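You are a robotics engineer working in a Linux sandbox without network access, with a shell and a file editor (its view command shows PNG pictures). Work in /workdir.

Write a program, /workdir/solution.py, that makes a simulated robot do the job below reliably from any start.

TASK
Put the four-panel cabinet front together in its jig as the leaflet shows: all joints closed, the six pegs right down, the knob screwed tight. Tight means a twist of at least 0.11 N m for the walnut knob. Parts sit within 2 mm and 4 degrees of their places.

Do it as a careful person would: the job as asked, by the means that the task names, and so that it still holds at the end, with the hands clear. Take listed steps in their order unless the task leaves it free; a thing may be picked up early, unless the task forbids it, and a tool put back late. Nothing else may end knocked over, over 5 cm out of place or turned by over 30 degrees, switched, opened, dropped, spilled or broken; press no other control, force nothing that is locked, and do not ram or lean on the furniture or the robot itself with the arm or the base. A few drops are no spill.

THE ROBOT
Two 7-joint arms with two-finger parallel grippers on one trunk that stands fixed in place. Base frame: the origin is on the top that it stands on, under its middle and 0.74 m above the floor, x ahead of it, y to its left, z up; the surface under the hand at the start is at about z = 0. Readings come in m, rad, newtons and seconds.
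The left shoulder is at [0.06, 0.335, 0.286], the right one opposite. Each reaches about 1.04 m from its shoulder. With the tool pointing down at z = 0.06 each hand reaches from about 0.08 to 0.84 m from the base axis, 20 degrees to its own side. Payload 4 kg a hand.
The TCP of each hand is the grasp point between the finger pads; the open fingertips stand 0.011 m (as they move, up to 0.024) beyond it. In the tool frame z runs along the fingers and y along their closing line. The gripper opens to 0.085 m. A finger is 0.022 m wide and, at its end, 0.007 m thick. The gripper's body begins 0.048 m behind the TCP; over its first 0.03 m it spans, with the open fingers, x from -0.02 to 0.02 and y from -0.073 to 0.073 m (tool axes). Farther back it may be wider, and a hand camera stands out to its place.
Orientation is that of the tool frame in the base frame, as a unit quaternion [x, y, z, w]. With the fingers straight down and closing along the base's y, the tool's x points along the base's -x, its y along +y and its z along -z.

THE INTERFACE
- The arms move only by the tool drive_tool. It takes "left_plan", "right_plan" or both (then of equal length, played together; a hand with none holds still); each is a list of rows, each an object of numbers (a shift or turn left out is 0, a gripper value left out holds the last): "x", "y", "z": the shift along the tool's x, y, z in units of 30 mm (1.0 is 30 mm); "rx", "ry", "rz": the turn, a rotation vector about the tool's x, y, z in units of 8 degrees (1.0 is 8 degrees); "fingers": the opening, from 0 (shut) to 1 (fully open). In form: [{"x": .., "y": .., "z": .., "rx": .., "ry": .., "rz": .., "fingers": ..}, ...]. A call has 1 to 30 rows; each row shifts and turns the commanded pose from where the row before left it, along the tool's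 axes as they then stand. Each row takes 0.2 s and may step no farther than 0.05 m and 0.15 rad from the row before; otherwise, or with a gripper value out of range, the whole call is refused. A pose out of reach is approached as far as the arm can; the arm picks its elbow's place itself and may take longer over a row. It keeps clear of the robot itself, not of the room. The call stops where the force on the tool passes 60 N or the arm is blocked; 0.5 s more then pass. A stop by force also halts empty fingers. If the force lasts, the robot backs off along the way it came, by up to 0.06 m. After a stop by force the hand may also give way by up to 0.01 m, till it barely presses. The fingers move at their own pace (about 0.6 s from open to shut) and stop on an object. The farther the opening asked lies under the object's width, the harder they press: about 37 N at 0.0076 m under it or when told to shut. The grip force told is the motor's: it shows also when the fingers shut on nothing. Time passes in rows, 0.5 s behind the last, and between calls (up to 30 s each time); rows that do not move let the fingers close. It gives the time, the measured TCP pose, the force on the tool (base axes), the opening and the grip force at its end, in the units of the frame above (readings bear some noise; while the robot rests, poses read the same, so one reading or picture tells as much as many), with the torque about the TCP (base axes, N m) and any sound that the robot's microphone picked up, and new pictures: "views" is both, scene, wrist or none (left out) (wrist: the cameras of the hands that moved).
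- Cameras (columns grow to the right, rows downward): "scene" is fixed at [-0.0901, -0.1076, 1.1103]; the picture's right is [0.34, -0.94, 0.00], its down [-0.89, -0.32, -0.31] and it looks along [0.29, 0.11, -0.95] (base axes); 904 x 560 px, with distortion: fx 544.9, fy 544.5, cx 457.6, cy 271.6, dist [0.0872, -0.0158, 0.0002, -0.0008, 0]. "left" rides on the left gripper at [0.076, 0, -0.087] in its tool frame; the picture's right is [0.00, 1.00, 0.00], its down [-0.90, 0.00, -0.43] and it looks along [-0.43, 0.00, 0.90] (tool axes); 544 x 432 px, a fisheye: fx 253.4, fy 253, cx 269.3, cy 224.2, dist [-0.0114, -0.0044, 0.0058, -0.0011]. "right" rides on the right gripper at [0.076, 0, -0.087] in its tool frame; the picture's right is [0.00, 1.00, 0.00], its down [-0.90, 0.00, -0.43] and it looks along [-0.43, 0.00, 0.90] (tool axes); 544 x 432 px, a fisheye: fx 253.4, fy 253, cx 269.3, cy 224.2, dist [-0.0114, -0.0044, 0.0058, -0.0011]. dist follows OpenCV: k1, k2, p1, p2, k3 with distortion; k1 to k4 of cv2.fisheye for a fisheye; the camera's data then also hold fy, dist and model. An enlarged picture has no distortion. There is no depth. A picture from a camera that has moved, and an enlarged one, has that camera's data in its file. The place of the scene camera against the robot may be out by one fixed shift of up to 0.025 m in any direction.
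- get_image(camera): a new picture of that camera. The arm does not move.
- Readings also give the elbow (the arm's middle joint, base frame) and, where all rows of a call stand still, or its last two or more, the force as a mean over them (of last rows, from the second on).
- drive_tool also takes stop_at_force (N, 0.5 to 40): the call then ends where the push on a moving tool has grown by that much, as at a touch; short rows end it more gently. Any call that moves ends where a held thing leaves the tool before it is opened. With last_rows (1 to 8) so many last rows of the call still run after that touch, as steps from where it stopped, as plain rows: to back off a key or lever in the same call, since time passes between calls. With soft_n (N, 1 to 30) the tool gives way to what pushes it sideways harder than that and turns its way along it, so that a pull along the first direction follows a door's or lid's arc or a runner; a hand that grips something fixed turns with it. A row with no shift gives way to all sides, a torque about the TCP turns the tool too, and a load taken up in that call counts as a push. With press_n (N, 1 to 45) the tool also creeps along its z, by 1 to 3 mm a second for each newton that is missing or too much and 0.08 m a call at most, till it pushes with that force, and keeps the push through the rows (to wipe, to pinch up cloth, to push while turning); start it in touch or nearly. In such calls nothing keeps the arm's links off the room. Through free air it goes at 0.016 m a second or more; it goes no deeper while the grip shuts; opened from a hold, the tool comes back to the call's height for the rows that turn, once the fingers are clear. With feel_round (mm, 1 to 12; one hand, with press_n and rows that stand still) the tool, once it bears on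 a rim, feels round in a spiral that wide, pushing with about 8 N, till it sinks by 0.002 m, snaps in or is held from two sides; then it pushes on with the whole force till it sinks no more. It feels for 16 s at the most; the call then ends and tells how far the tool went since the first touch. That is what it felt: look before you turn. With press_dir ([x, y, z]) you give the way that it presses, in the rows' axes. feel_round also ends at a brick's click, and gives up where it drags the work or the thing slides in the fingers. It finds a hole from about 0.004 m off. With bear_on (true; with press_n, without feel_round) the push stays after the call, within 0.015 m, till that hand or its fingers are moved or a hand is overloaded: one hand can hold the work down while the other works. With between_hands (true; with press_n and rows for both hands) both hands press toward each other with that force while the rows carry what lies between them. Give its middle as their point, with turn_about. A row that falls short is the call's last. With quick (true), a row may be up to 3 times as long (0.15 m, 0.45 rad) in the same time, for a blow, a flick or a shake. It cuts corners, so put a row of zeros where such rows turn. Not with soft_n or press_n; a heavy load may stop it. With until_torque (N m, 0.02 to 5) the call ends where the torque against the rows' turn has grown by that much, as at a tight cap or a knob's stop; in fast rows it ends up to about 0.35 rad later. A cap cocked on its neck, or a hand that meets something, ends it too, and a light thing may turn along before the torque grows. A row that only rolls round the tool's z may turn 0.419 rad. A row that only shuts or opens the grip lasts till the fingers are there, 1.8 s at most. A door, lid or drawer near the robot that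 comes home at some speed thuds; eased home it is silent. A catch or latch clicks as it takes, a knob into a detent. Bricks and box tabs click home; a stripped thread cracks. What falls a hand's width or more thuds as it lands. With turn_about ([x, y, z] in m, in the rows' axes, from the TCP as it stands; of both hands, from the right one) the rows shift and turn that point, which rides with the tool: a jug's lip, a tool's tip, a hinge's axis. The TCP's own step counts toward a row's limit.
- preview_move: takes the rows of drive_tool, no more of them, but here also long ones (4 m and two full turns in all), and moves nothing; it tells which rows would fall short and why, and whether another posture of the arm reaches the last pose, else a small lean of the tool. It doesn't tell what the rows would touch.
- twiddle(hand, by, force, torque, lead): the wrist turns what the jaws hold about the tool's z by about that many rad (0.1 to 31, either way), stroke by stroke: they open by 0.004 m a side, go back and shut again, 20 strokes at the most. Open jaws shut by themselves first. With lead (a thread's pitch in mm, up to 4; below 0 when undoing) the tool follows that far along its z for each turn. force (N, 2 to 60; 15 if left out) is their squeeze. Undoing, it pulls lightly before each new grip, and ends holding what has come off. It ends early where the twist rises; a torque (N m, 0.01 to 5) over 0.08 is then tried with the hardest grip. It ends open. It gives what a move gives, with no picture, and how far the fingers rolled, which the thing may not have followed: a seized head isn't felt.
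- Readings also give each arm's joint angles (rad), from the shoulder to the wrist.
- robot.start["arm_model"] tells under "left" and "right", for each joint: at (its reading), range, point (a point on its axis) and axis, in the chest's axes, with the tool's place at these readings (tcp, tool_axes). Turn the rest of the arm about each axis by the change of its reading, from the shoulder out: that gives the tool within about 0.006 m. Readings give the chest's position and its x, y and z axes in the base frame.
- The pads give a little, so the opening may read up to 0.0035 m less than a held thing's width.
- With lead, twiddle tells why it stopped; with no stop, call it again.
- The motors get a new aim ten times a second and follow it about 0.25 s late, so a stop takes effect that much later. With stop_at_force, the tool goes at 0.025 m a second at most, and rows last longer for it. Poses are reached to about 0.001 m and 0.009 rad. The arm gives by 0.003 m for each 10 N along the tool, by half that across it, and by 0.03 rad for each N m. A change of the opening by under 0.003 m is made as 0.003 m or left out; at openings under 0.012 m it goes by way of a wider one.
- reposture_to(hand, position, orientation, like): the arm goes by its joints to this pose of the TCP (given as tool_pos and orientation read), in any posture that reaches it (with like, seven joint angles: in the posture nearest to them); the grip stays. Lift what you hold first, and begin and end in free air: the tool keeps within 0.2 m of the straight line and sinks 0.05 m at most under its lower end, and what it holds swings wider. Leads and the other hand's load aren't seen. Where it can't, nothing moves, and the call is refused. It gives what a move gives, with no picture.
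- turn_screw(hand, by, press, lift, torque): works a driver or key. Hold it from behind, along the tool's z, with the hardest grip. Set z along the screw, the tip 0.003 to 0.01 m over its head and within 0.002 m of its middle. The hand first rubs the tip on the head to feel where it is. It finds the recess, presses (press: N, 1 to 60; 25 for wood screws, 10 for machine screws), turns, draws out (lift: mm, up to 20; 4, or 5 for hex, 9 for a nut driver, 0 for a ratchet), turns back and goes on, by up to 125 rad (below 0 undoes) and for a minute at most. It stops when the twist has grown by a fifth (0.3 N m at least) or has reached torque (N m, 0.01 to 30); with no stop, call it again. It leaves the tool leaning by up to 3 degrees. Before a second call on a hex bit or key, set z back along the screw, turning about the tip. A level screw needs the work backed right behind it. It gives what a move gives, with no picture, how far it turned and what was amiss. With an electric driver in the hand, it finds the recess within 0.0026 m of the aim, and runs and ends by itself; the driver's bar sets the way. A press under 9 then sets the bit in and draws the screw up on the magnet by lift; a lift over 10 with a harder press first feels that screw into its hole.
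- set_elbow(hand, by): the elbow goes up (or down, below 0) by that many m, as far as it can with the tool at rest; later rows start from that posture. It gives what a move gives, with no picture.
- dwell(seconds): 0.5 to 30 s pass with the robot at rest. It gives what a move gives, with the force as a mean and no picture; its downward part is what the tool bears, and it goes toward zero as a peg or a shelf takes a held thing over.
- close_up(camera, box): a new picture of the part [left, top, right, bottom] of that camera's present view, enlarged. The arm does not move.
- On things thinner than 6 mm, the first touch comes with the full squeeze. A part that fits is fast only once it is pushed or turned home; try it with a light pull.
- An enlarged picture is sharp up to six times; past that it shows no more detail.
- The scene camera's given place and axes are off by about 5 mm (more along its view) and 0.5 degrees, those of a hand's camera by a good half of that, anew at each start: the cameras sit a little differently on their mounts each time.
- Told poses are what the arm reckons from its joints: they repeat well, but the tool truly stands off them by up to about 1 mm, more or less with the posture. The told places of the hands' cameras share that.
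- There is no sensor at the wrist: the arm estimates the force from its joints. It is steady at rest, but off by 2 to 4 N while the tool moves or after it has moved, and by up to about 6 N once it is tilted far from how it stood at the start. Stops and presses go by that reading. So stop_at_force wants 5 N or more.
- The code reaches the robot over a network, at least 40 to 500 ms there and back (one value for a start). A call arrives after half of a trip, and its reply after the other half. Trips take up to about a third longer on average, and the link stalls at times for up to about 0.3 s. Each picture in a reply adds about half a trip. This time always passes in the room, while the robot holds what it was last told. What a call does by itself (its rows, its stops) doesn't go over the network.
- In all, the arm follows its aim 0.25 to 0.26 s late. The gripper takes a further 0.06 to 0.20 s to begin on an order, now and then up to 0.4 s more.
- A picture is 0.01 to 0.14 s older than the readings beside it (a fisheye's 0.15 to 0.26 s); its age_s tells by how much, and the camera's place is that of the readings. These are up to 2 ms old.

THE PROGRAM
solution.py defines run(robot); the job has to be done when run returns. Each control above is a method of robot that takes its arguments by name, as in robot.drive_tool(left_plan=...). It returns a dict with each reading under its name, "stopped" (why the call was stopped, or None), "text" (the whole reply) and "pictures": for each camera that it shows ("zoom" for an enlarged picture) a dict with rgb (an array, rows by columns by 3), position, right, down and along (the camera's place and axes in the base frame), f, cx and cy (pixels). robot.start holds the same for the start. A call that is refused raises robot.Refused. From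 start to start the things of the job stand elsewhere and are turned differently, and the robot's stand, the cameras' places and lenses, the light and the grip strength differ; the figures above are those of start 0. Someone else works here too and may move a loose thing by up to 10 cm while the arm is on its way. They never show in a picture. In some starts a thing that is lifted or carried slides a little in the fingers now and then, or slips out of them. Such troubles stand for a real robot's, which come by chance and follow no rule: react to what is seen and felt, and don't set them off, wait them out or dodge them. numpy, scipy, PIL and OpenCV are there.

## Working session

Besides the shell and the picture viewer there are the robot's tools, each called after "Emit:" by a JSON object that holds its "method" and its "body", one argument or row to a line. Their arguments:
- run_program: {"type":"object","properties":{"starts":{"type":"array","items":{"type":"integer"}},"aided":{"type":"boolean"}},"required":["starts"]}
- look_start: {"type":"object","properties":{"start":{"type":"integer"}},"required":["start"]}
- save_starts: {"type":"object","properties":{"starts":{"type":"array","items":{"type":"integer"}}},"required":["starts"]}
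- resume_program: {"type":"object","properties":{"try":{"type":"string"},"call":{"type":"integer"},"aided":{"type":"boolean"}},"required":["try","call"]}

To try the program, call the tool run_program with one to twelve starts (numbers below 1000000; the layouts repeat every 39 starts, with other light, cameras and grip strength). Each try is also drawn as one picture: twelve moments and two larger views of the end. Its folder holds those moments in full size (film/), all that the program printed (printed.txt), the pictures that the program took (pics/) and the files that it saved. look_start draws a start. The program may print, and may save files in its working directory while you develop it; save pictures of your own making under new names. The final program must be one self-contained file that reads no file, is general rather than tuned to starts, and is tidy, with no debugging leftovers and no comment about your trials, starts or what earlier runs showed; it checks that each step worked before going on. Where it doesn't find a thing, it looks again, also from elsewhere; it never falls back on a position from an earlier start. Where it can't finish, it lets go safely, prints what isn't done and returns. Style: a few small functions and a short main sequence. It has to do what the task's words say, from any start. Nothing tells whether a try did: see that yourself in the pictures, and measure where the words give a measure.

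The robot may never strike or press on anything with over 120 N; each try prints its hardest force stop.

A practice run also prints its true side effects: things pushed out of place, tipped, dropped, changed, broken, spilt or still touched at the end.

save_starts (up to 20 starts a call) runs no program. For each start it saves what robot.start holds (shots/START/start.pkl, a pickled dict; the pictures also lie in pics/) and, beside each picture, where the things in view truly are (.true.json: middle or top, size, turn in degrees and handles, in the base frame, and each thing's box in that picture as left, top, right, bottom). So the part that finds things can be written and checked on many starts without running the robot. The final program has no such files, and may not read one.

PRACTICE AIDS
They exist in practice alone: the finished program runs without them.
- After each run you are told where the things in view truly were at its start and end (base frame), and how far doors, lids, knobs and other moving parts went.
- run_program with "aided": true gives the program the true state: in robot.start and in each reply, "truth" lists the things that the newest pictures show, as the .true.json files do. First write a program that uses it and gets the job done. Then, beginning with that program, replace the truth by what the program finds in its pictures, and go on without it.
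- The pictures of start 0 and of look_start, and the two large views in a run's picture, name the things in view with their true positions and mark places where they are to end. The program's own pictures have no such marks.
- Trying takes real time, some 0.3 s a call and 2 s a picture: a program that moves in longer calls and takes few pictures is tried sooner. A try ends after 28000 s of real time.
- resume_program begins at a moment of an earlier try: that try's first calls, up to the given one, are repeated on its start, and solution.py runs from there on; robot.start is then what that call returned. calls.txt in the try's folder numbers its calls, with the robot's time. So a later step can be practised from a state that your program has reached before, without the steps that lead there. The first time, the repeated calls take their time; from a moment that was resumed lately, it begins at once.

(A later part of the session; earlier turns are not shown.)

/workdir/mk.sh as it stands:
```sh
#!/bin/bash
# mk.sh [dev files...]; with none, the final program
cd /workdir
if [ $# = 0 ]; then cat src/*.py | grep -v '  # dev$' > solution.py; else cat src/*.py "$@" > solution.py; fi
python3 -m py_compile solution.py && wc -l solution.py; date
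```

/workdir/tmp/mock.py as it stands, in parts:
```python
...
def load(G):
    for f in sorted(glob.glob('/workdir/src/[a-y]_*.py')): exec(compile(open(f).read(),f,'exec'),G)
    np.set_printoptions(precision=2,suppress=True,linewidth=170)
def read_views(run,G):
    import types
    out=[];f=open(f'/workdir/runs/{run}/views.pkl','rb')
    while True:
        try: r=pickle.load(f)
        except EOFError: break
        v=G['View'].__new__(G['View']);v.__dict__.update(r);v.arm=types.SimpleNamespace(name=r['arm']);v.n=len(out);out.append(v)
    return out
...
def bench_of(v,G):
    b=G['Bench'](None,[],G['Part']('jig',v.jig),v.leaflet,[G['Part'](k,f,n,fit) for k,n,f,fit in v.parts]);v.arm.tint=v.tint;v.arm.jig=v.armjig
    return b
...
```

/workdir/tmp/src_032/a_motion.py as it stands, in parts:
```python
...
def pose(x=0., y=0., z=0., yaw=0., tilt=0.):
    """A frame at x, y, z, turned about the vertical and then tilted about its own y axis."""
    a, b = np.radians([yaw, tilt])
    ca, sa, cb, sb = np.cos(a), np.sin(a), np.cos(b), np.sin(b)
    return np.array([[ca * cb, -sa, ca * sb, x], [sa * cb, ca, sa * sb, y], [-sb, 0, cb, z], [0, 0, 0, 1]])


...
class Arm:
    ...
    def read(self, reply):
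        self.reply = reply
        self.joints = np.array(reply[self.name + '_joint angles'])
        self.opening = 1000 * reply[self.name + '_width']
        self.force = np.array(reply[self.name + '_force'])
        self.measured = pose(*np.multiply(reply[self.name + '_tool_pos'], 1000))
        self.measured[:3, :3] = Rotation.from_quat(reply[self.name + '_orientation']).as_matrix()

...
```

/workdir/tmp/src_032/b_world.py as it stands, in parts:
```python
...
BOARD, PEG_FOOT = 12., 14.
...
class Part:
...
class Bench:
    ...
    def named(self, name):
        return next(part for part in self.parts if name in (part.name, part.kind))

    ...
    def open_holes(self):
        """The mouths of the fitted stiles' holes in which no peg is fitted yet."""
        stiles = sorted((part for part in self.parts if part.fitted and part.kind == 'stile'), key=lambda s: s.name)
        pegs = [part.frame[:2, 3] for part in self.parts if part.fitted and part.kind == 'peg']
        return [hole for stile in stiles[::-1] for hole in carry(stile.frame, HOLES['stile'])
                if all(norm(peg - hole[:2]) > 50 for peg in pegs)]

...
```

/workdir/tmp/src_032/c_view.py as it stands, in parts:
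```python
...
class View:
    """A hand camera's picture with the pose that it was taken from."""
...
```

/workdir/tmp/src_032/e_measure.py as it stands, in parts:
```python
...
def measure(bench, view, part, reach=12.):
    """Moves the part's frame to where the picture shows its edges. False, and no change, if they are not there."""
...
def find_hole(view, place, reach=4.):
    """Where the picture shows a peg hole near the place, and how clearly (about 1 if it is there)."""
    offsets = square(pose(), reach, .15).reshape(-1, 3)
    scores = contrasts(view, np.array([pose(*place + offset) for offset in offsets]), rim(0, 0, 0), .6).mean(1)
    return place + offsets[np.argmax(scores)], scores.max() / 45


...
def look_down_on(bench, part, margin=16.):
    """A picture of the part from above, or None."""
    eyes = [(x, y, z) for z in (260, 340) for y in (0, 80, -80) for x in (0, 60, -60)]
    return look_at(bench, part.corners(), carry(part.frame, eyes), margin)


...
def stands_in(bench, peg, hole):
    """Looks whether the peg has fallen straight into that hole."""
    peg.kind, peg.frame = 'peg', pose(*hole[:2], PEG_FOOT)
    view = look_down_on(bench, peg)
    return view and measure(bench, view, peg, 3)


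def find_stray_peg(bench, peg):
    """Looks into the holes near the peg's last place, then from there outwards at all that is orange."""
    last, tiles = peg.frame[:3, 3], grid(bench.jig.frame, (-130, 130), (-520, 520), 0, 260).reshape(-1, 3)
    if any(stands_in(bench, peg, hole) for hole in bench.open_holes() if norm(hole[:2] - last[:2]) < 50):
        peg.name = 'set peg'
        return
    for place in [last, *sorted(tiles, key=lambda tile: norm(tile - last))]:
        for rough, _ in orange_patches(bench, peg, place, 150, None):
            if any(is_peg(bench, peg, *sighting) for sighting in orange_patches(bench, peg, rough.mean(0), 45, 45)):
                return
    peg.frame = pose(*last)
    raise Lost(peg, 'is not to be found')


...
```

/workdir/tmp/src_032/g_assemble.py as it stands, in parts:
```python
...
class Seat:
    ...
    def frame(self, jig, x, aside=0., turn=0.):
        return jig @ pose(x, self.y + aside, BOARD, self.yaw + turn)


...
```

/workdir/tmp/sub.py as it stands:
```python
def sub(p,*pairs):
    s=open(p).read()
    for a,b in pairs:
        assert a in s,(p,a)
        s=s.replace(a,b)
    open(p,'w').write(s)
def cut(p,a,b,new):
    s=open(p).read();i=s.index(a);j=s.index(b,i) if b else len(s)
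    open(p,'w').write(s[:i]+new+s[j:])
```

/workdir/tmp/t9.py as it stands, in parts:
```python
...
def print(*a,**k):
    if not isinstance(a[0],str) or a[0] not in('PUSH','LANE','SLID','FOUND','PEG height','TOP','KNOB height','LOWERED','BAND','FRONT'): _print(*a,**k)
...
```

View /workdir/tmp/k1034.jpg

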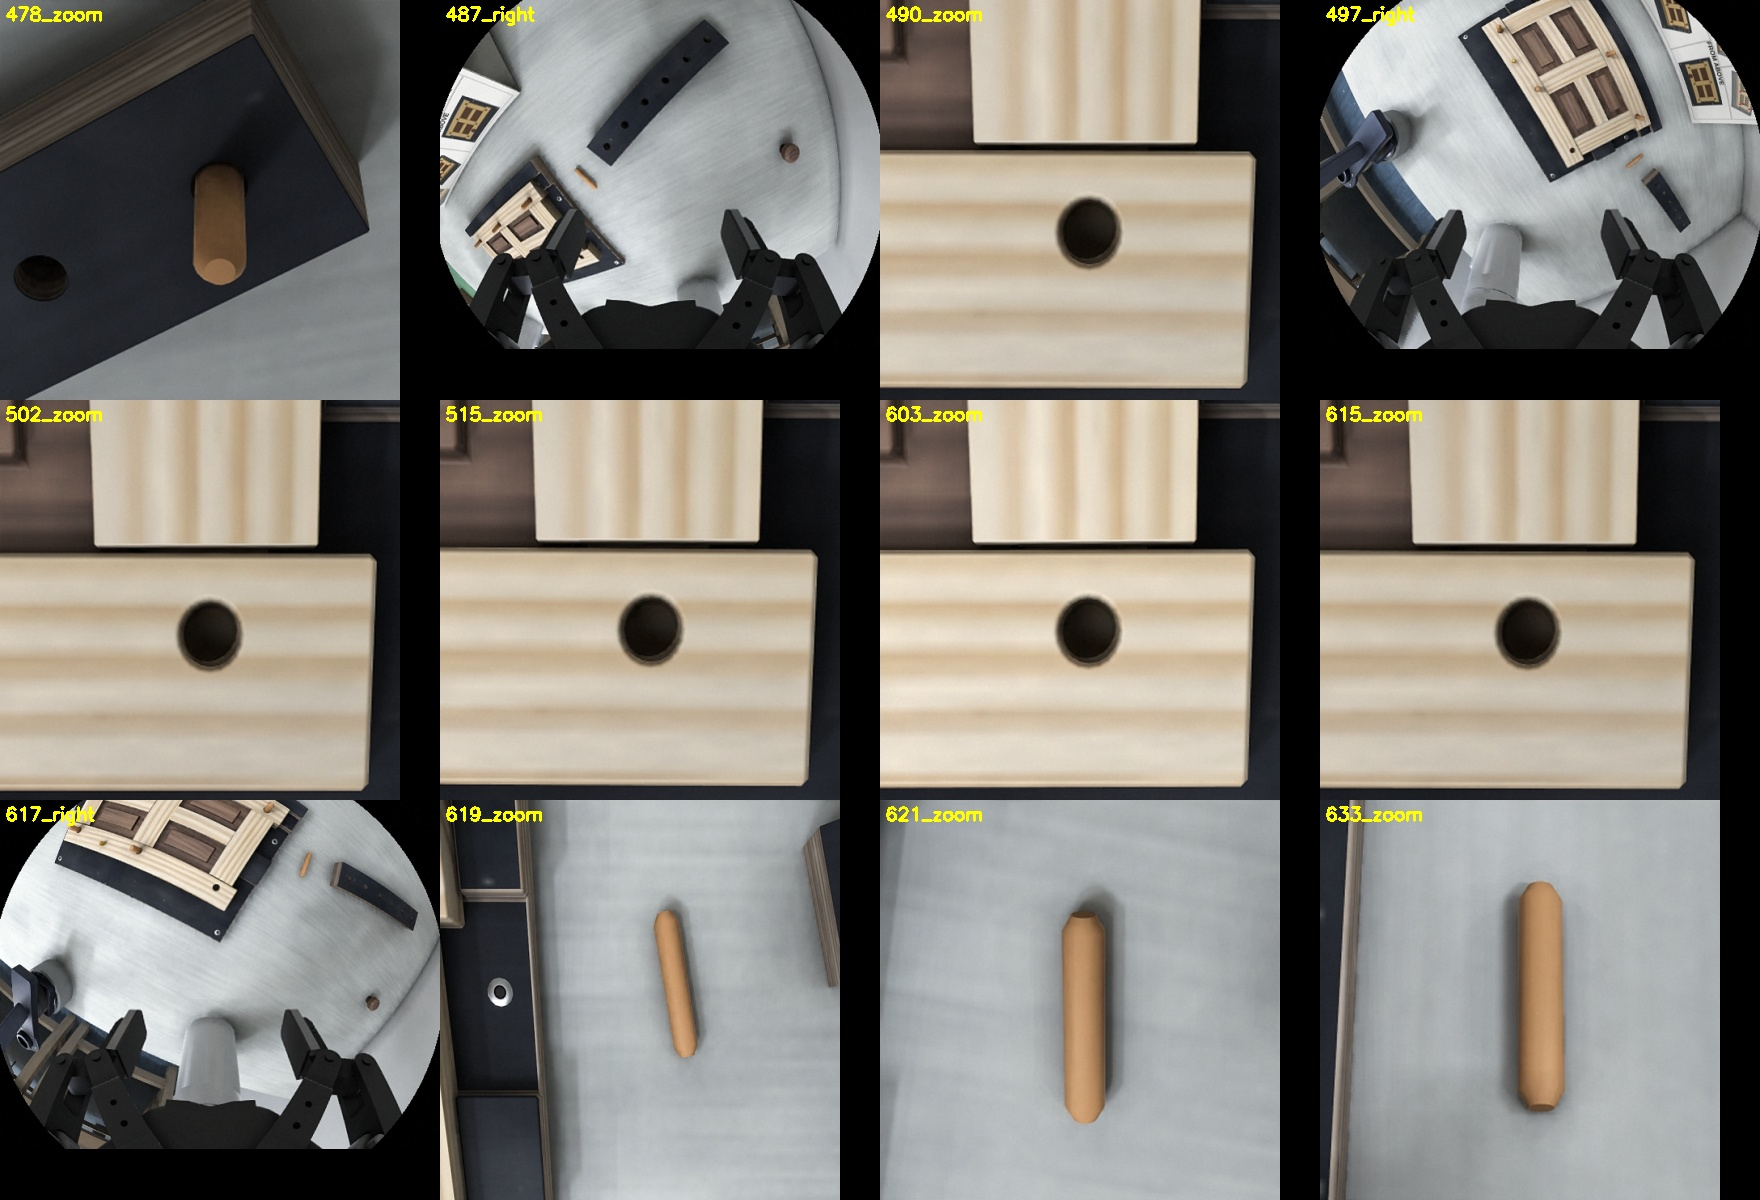

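```bash
cd /workdir && cat > tmp/t90.py <<'E'
import glob,cv2,json,numpy as np
# brightness of peg tops and of empty holes in the close-ups of the unaided runs
pegs,holes=[],[]
for d in sorted(glob.glob('runs/03[456]_start*')):
    for p in glob.glob(d+'/pics/*zoom.png'):
        j=json.load(open(p[:-3]+'json'))
        if j['f']<1200: continue
        im=cv2.imread(p).astype(np.float32); h,w=im.shape[:2]
        g=cv2.GaussianBlur(im,(0,0),3); b,gr,r=np.moveaxis(np.log(g+6),-1,0)
        bright=(b+gr+r)/3; warm=r-b
        c=(slice(h//4,3*h//4),slice(w//4,3*w//4))
        m=((warm>.62)&(r>np.log(75))&(r-gr>.25))[c].astype(np.uint8)
        m=cv2.erode(m,np.ones((15,15)))
        if m.sum()>1500 and np.median(bright)<4.9 and np.median(warm)<.1:
            pegs.append((np.exp(np.percentile(bright[c][m>0],10))-6,np.exp(np.percentile(bright[c][m>0],90))-6,p))
        if np.median(bright)>4.9 and np.median(warm)>.12:
            k=cv2.erode((bright[c]<np.median(bright)-.9).astype(np.uint8),np.ones((21,21)))
            n,l,st,ce=cv2.connectedComponentsWithStats(k)
            for i in range(1,n):
                x,y,ww,hh,a=st[i]
                if a>300 and .8<ww/hh<1.25 and a>.7*ww*hh and x>0 and y>0 and x+ww<k.shape[1] and y+hh<k.shape[0]:
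                    holes.append((np.exp(bright[c][l==i].mean())-6,warm[c][l==i].mean(),p))
pegs.sort();holes.sort(reverse=True)
print(len(pegs),len(holes))
for x in pegs[:8]:print('peg',x)
for x in holes[:10]:print('hole',x)
print(np.percentile([h[1] for h in holes],[5,50,95,100]),np.percentile([h[0] for h in holes],[5,50,95]))
E
python3 tmp/t90.py; grep -n "hollow" -B2 -A4 src/e_measure.py | head -30; cat tmp/vw.py | head -30
```

```text
135 4
peg (np.float32(51.815434), np.float32(76.673874), 'runs/036_start1032/pics/411_zoom.png')
peg (np.float32(52.45094), np.float32(67.59874), 'runs/034_start1008/pics/384_zoom.png')
peg (np.float32(52.69731), np.float32(58.29232), 'runs/036_start1032/pics/481_zoom.png')
peg (np.float32(52.955994), np.float32(78.96478), 'runs/036_start1032/pics/395_zoom.png')
peg (np.float32(53.47917), np.float32(65.37099), 'runs/035_start1020/pics/451_zoom.png')
peg (np.float32(53.600506), np.float32(106.75511), 'runs/034_start1008/pics/437_zoom.png')
peg (np.float32(53.622795), np.float32(80.37516), 'runs/036_start1032/pics/428_zoom.png')
peg (np.float32(53.760845), np.float32(64.48525), 'runs/034_start1008/pics/470_zoom.png')
hole (np.float32(19.441128), np.float32(0.42331547), 'runs/036_start1034/pics/578_zoom.png')
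hole (np.float32(18.794706), np.float32(0.42365327), 'runs/036_start1034/pics/515_zoom.png')
hole (np.float32(16.995237), np.float32(0.43123844), 'runs/036_start1034/pics/552_zoom.png')
hole (np.float32(16.667978), np.float32(0.42938986), 'runs/036_start1034/pics/540_zoom.png')
[0.42336614 0.42652157 0.43096116 0.43123844] [16.71706715 17.89497185 19.34416456]
73-    clear = contrasts(view, part.frame[None], edges, 1.2, warmth)[0] > 6
74-    groups = np.abs(edges[:, 3]) > .7, np.abs(edges[:, 4]) > .7
75:    hollow = part.kind == 'peg' and view.colours(square(part.frame, 2, 1, 41))[1].mean() < view.arm.tint + .4
76:    if clear.mean() > .55 and all(clear[group].mean() > .55 for group in groups if group.sum() > 5) and not hollow:
77-        return True
78-    part.frame = before
79-    return False
80-
"""vw.py out run:n run:n ... : montage of views"""
import sys;sys.path.insert(0,'tmp');from mock import *
load(globals())
ims=[];C={}
for a in sys.argv[2:]:
    r,ns=a.split(':')
    V=C.setdefault(r,None) or read_views(r,globals());C[r]=V
    for n in ns.split(','):
        v=V[int(n)];im=v.picture['rgb'][...,::-1];h,w=im.shape[:2];s=min(600/w,450/h)
        im=cv2.resize(im,None,fx=s,fy=s,interpolation=cv2.INTER_AREA);o=np.zeros((450,600,3),np.uint8);o[:im.shape[0],:im.shape[1]]=im
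        cv2.putText(o,f'{r} v{v.n} {v.tag[:40]}',(4,14),0,.45,(0,255,255),1);ims.append(o)
c=2 if len(ims)<=4 else 3
while len(ims)%c: ims.append(ims[0]*0)
cv2.imwrite(sys.argv[1],np.vstack([np.hstack(ims[i:i+c]) for i in range(0,len(ims),c)]))
```

```bash
cd /workdir && cp -r src tmp/src_036 && python3 - <<'E'
import sys;sys.path.insert(0,'tmp')
from sub import sub
sub('src/e_measure.py',
('''    """Looks whether the peg has fallen straight into that hole."""
    peg.kind, peg.frame = 'peg', pose(*hole[:2], PEG_FOOT)
    view = look_down_on(bench, peg)
    return view and measure(bench, view, peg, 3)
''','''    """Looks whether the peg has fallen straight into that hole: its top is there, and the dark of the hole is not."""
    peg.kind, peg.frame = 'peg', pose(*hole[:2], PEG_FOOT)
    view = look_down_on(bench, peg)
    return view and find_hole(view, hole)[1] < .7 and measure(bench, view, peg, 3)
'''),
('''    if any(stands_in(bench, peg, hole) for hole in bench.open_holes() if norm(hole[:2] - last[:2]) < 50):
''','''    near = [hole for hole in bench.open_holes() if norm(hole[:2] - last[:2]) < 50]
    if peg.doubts < 2 and any(stands_in(bench, peg, hole) for hole in near):
'''))
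E
grep -l "stands_in\|set peg" runs/03[01]*/printed.txt | head; sed -n 1,60p tmp/mock.py | grep -n "def read_views" ; grep -n "def read_views" -A22 tmp/mock.py; cat dev_log.py | head -70
```

```text
runs/030_start625/printed.txt
runs/030_start646/printed.txt
runs/030_start655/printed.txt
runs/030_start660/printed.txt
runs/030_start701/printed.txt
runs/030_start713/printed.txt
runs/030_start726/printed.txt
runs/031_start751/printed.txt
37:def read_views(run,G):
37:def read_views(run,G):
38-    import types
39-    out=[];f=open(f'/workdir/runs/{run}/views.pkl','rb')
40-    while True:
41-        try: r=pickle.load(f)
42-        except EOFError: break
43-        v=G['View'].__new__(G['View']);v.__dict__.update(r);v.arm=types.SimpleNamespace(name=r['arm']);v.n=len(out);out.append(v)
44-    return out
45-def rgb_at(v,P):
46-    import cv2
47-    return cv2.remap(v.picture['rgb'],v.pixels(P).astype(np.float32),None,cv2.INTER_LINEAR)[...,::-1].copy()
48-def true_parts(s,G):
49-    from truth import truth
50-    pose=G['pose'];out=[]
51-    for t in truth(s%39):
52-        n=t['name'];k=[k for k in('stile','rail','muntin','panel','peg') if k in n][0]
53-        out.append(G['Part'](k,pose(t['centre'][0]*1000,t['centre'][1]*1000,8*(k=='peg'),t['yaw']+90*(k=='rail')),n))
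54-    return out
55-def bench_of(v,G):
56-    b=G['Bench'](None,[],G['Part']('jig',v.jig),v.leaflet,[G['Part'](k,f,n,fit) for k,n,f,fit in v.parts]);v.arm.tint=v.tint;v.arm.jig=v.armjig
57-    return b
58-def things(v): return v.truth['things'] if isinstance(v.truth,dict) else v.truth or []
59-def centred(v,b,kind,G):


# ================= DEV ONLY =================
import pickle, time, traceback, inspect, copy
np.set_printoptions(precision=2, suppress=True, linewidth=220)
DEV = dict(calls=0, truth=None, views=0, clock=0)
class Proxy:
    def __init__(s, r): s.r = r; s.start = r.start; s.Refused = r.Refused; DEV['truth'] = r.start.get('truth')
    def __getattr__(s, n):
        f = getattr(s.r, n)
        def g(**k):
            DEV['calls'] += 1
            r = f(**k)
            if r.get('pictures'): DEV['truth'] = r.get('truth')
            DEV['clock'] = r.get('clock', DEV['clock'])
            if n in ('twiddle',) or 'feel_round' in k: print('   TEXT', DEV['clock'], ' | '.join(l for l in r['text'].split('\n') if not l.startswith(('left_', 'right_', 'chest', 'clock')))[:500])
            elif n == 'drive_tool' and ('short' in r.get('text', '') or 'reach' in r.get('text', '')): print('   SHORT', ' | '.join(l for l in r['text'].split('\n') if not l.startswith(('left_', 'right_', 'chest', 'clock')))[:400])
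            elif 'sound' in r or 'heard' in r.get('text', ''): print('   SOUND', r.get('sound'), r['text'][:200].replace('\n', ' | '))
            return r
        return g
_view_init, _drive, _reposture, _measure, _persist, _run = View.__init__, Arm.drive, Arm.reposture, measure, persist, run
def _vi(self, bench, arm, picture):
    _view_init(self, bench, arm, picture)
    self.tag = '/'.join(f.function for f in inspect.stack()[1:8] if f.function[0] not in '<_')
    self.n = DEV['views']; DEV['views'] += 1; self.truth = DEV['truth']
    rec = dict(arm=arm.name, tint=arm.tint, armjig=arm.jig, picture=picture, tool=self.tool, camera=self.camera, opening=self.opening, blockers=self.blockers, tag=self.tag, truth=self.truth, leaflet=bench.leaflet,
               clock=DEV['clock'], jig=None if bench.jig is None else bench.jig.frame.copy(), parts=[(p.kind[:], p.name, None if p.frame is None else p.frame.copy(), p.fitted) for p in bench.parts])
    with open('views.pkl', 'ab') as f: pickle.dump(rec, f)
    print(f'  VIEW {self.n} call {DEV["calls"]} {self.tag}')
View.__init__ = _vi
def _dr(self, poses, *opening, **k):
    lim = self.limits; self.limits = lim + [-1, 1]
    pred = self.follow(self.joints, poses); self.limits = lim
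    ok = _drive(self, poses, *opening, **k)
    sh, tu = between(poses[-1], self.measured)
    who = [f.function for f in inspect.stack()[1:5] if f.function != "_dr2"]
    print(f"  {DEV['calls']:4d} {self.reply['clock']:6.1f} {self.name[0]} {who[0][:9]:9s} {who[1][:9]:9s} n{len(poses):2d} to {poses[-1][:3, 3].round(1)} err {poses[-1][:3, :3] @ sh} {(poses[-1][:3, :3] @ tu * 1000).round()} dq {np.abs(pred[-1] - self.joints).max() if pred else -1:.2f} w {self.opening:.1f} F {self.force.round(1)} {(self.reply['stopped'] or '')[:60]}")
    return ok
Arm.drive = _dr
_sf = Arm.set_fingers
def _sfl(self, opening):
    _sf(self, opening)
    sh, tu = between(self.aim, self.measured)
    print(f"  {DEV['calls']:4d} {self.reply['clock']:6.1f} {self.name[0]} fingers {opening:.1f} err {self.aim[:3, :3] @ sh} w {self.opening:.1f} F {self.force.round(1)} {(self.reply['stopped'] or '')[:60]}")
Arm.set_fingers = _sfl
def _rp(self, joints, *a):
    q0 = self.joints
    ok = _reposture(self, joints, *a)
    print(f"  {DEV['calls']:4d} {self.reply['clock']:6.1f} {self.name[0]} REPOSTURE {q0} -> {joints} got {self.joints} {self.reply['stopped'] or ''}")
    return ok
Arm.reposture = _rp
def true_of(view, part):
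    things = view.truth['things'] if isinstance(view.truth, dict) else view.truth or []
    c = [t for t in things if part.kind.split()[-1] in t['name'].split()[-1] or part.kind == 'muntin' and 'muntin' in t['name']]
    return min(c, key=lambda t: norm(np.multiply(t['centre'][:2], 1000) - part.frame[:2, 3])) if c else None
def measure(bench, view, part, *a, **k):
    b = part.frame
    r = _measure(bench, view, part, *a, **k)
    t = true_of(view, part)
    e = '' if t is None else f"| {t['name']} off {part.frame[:2, 3] - np.multiply(t['centre'][:2], 1000)} {wrapped(yaw_of(part.frame) - t['yaw'] - 90 * (part.kind == 'rail')):.1f} z {t['foot_top_z']} tilt {t['tilt']}"
    j = inv(bench.jig.frame) @ part.frame
    print(f'  MEASURE v{view.n} {part.kind} {part.name} {r} moved {part.frame[:2, 3] - b[:2, 3]} {wrapped(yaw_of(part.frame) - yaw_of(b)):.1f} jig {j[:2, 3]} {yaw_of(j):.1f} {e}')
    return r
_soh = short_of_home
def short_of_home(bench, arm, part, seat):
    r = _soh(bench, arm, part, seat)
    import types
    t = true_of(types.SimpleNamespace(truth=DEV['truth']), part)
    if t: print('   TRUE', t['name'], t['centre'], t['yaw'], 'x-home', round(t['centre'][0] * 1000 - 311.7 - seat.home, 1))
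    return r
```

```bash
cd /workdir && cat > tmp/t91.py <<'E'
import sys,glob,json,types;sys.path.insert(0,'tmp');from mock import *
load(globals())
for d in sorted(glob.glob('runs/03[0123]_start*')):
    r=d[5:]
    if 'stands_in' not in open(d+'/printed.txt').read(): continue
    for v in read_views(r,globals()):
        if 'stands_in' in v.tag:
            b=bench_of(v,globals()); holes=b.open_holes()
            h=min(holes,key=lambda h:norm(h[:2]-v.camera[:2,3]))
            p=Part('peg',pose(*h[:2],PEG_FOOT))
            print(r,v.n,'clearness',round(float(find_hole(v,h)[1]),2),'measure',measure(b,v,p,3))
# standing pegs, as seen after pressing
c=[]
for r in ['033_start792','033_start796','033_start801','032_start783']:
    for v in read_views(r,globals()):
        if 'press_down' in v.tag and 'drive_peg' in v.tag:
            b=bench_of(v,globals()); p=b.named('set peg') if 0 else [q for q in b.parts if q.name=='set peg' and not q.fitted][0]
            c.append(round(float(find_hole(v,np.r_[p.frame[:2,3],32])[1]),2))
print('standing',c)
# the empty hole of start 1034
for n in (490,502,515,540,578,603):
    j=json.load(open(f'runs/036_start1034/pics/{n}_zoom.json'))
    v=View.__new__(View); v.picture=dict(j,rgb=cv2.imread(f'runs/036_start1034/pics/{n}_zoom.png')[...,::-1]); v.arm=types.SimpleNamespace(tint=0.)
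    v.camera=pose(*np.multiply(j['position'],1000)); v.camera[:3,:3]=np.transpose([j['right'],j['down'],j['along']])
    print(n,find_hole(v,np.array([290,-212.5,32]),6))
E
python3 tmp/t91.py
```

```text
Traceback (most recent call last):
  File "/workdir/tmp/t91.py", line 6, in <module>
    for v in read_views(r,globals()):
             ~~~~~~~~~~^^^^^^^^^^^^^
  File "/workdir/tmp/mock.py", line 39, in read_views
    out=[];f=open(f'/workdir/runs/{run}/views.pkl','rb')
             ~~~~^^^^^^^^^^^^^^^^^^^^^^^^^^^^^^^^^^^^^^^
FileNotFoundError: [Errno 2] No such file or directory: '/workdir/runs/030_start625/views.pkl'
```

```bash
cd /workdir && ls runs/*/views.pkl | wc -l; ls runs/*/views.pkl | cut -d/ -f2 | tr '\n' ' '; df -h . | tail -1; grep -h "stands_in" runs/03[01]*/printed.txt | head; grep -l stands_in runs/*/printed.txt
```

```text
50
007_start14 007_start16 007_start2 007_start33 008_start16 009_start0 009_start16 009_start2 009_start5 010_start0 012_start1 012_start13 012_start22 012_start3 012_start30 012_start4 012_start7 012_start9 015_start43 015_start50 015_start53 015_start65 017_start104 017_start123 017_start134 017_start146 017_start155 017_start2 017_start49 017_start71 017_start93 017_start97 018_start69 020_start256 021_start206 022_start216 023_start216 024_start216 033_start792 033_start793 033_start794 033_start795 033_start796 033_start797 033_start798 033_start799 033_start800 033_start801 033_start802 033_start803 /dev/vda        252G  6.4G   75G   8% /
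  VIEW 65 call 332 look/look_at/look_down_on/stands_in/find_stray_peg/find_pegs
  VIEW 82 call 421 look/look_at/look_down_on/stands_in/find_stray_peg/find_pegs
  VIEW 65 call 347 look/look_at/look_down_on/stands_in/find_stray_peg/find_pegs
  VIEW 68 call 352 look/look_at/look_down_on/stands_in/find_stray_peg/find_pegs
  VIEW 82 call 392 look/look_at/look_down_on/stands_in/find_stray_peg/find_pegs
  VIEW 87 call 405 look/look_at/look_down_on/stands_in/find_stray_peg/find_pegs
  VIEW 70 call 354 look/look_at/look_down_on/stands_in/find_stray_peg/find_pegs
  VIEW 75 call 373 look/look_at/look_down_on/stands_in/find_stray_peg/find_pegs
  VIEW 69 call 348 look/look_at/look_down_on/stands_in/find_stray_peg/find_pegs
  VIEW 83 call 381 look/look_at/look_down_on/stands_in/find_stray_peg/find_pegs
runs/030_start625/printed.txt
runs/030_start646/printed.txt
runs/030_start655/printed.txt
runs/030_start660/printed.txt
runs/030_start701/printed.txt
runs/030_start713/printed.txt
runs/030_start726/printed.txt
runs/031_start751/printed.txt
runs/032_start786/printed.txt
```

```bash
cd /workdir && cat > tmp/t91.py <<'E'
import sys,glob,json,types;sys.path.insert(0,'tmp');from mock import *
load(globals())
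c=[]
for r in ['033_start792','033_start796','033_start801','033_start799']:
    for v in read_views(r,globals()):
        if 'press_down' in v.tag and 'drive_peg' in v.tag:
            b=bench_of(v,globals()); p=[q for q in b.parts if q.name=='set peg' and not q.fitted][0]
            c.append(round(float(find_hole(v,np.r_[p.frame[:2,3],32])[1]),2))
print('standing',c)
tiles=[]
for d in sorted(glob.glob('runs/03[0126]_start*')):
    if 'stands_in' not in open(d+'/printed.txt').read() and '1034' not in d: continue
    for p in sorted(glob.glob(d+'/pics/*zoom.json')):
        j=json.load(open(p)); x,y,z=np.multiply(j['position'],1000)
        if abs(z-274)>1.5 or min(abs(x-290.5),abs(x-416.5))>2.5 or j['f']<1400: continue
        v=View.__new__(View); im=cv2.imread(p[:-4]+'png'); v.picture=dict(j,rgb=im[...,::-1]); v.arm=types.SimpleNamespace(tint=0.)
        v.camera=pose(x,y,z); v.camera[:3,:3]=np.transpose([j['right'],j['down'],j['along']])
        s=find_hole(v,np.array([x,y,32]),6)[1]
        if '1034' in d and len(tiles) and '1034' in last: print(round(s,2),end=' '); continue
        last=d
        t=cv2.resize(im,(200,200)); cv2.putText(t,f'{d[-3:]} {s:.2f}',(5,20),0,.6,(255,0,0),2); tiles.append(t)
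while len(tiles)%8: tiles.append(tiles[0]*0)
cv2.imwrite('tmp/si.jpg',np.vstack([np.hstack(tiles[i:i+8]) for i in range(0,len(tiles),8)]))
E
python3 tmp/t91.py
```

```text
standing [0.28, 0.0, 0.0, 0.0, 0.0, 0.0, 0.4, 0.0, 0.0, 0.0, 0.0, 0.0, 0.23, 0.0, 0.0, 0.0, 0.0, 0.0, 0.34, 0.0, 0.0, 0.0, 0.0, 0.0]
1.13 1.18 1.16 1.1 1.11 1.14 1.18 1.17 1.25 1.13 
```

View /workdir/tmp/si.jpg

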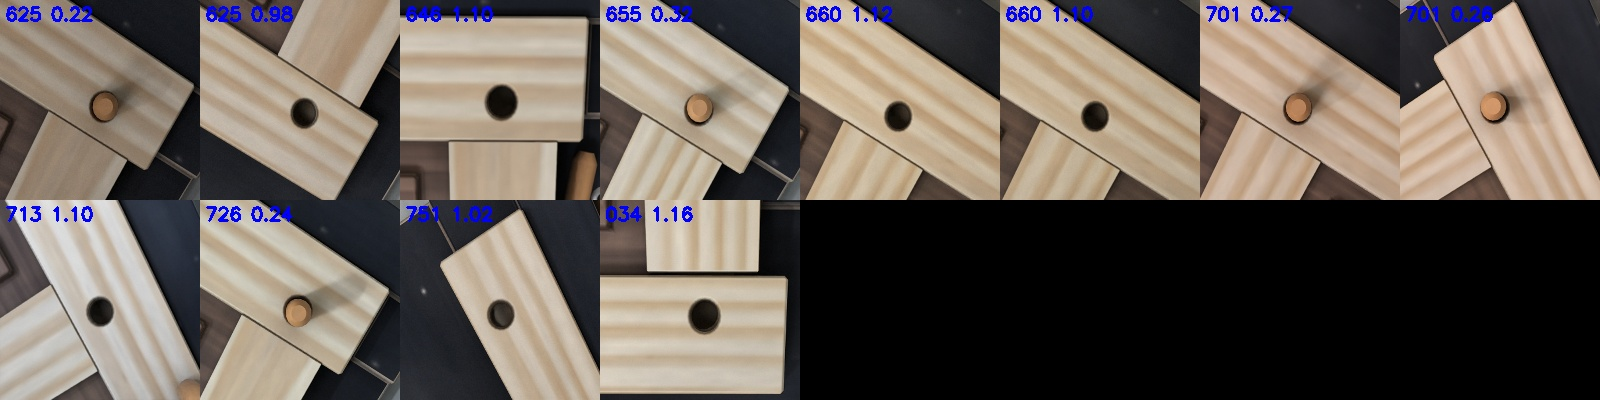

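```bash
cd /workdir && ./mk.sh && diff solution.py tmp/solution_034.py; awk 'length>120' solution.py | wc -l; cp solution.py tmp/solution_037.py
```

```text
1805 solution.py
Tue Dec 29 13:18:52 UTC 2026
922c922
<     """Looks whether the peg has fallen straight into that hole: its top is there, and the dark of the hole is not."""
---
>     """Looks whether the peg has fallen straight into that hole."""
925c925
<     return view and find_hole(view, hole)[1] < .7 and measure(bench, view, peg, 3)
---
>     return view and measure(bench, view, peg, 3)
931,932c931
<     near = [hole for hole in bench.open_holes() if norm(hole[:2] - last[:2]) < 50]
<     if peg.doubts < 2 and any(stands_in(bench, peg, hole) for hole in near):
---
>     if any(stands_in(bench, peg, hole) for hole in bench.open_holes() if norm(hole[:2] - last[:2]) < 50):
0
```

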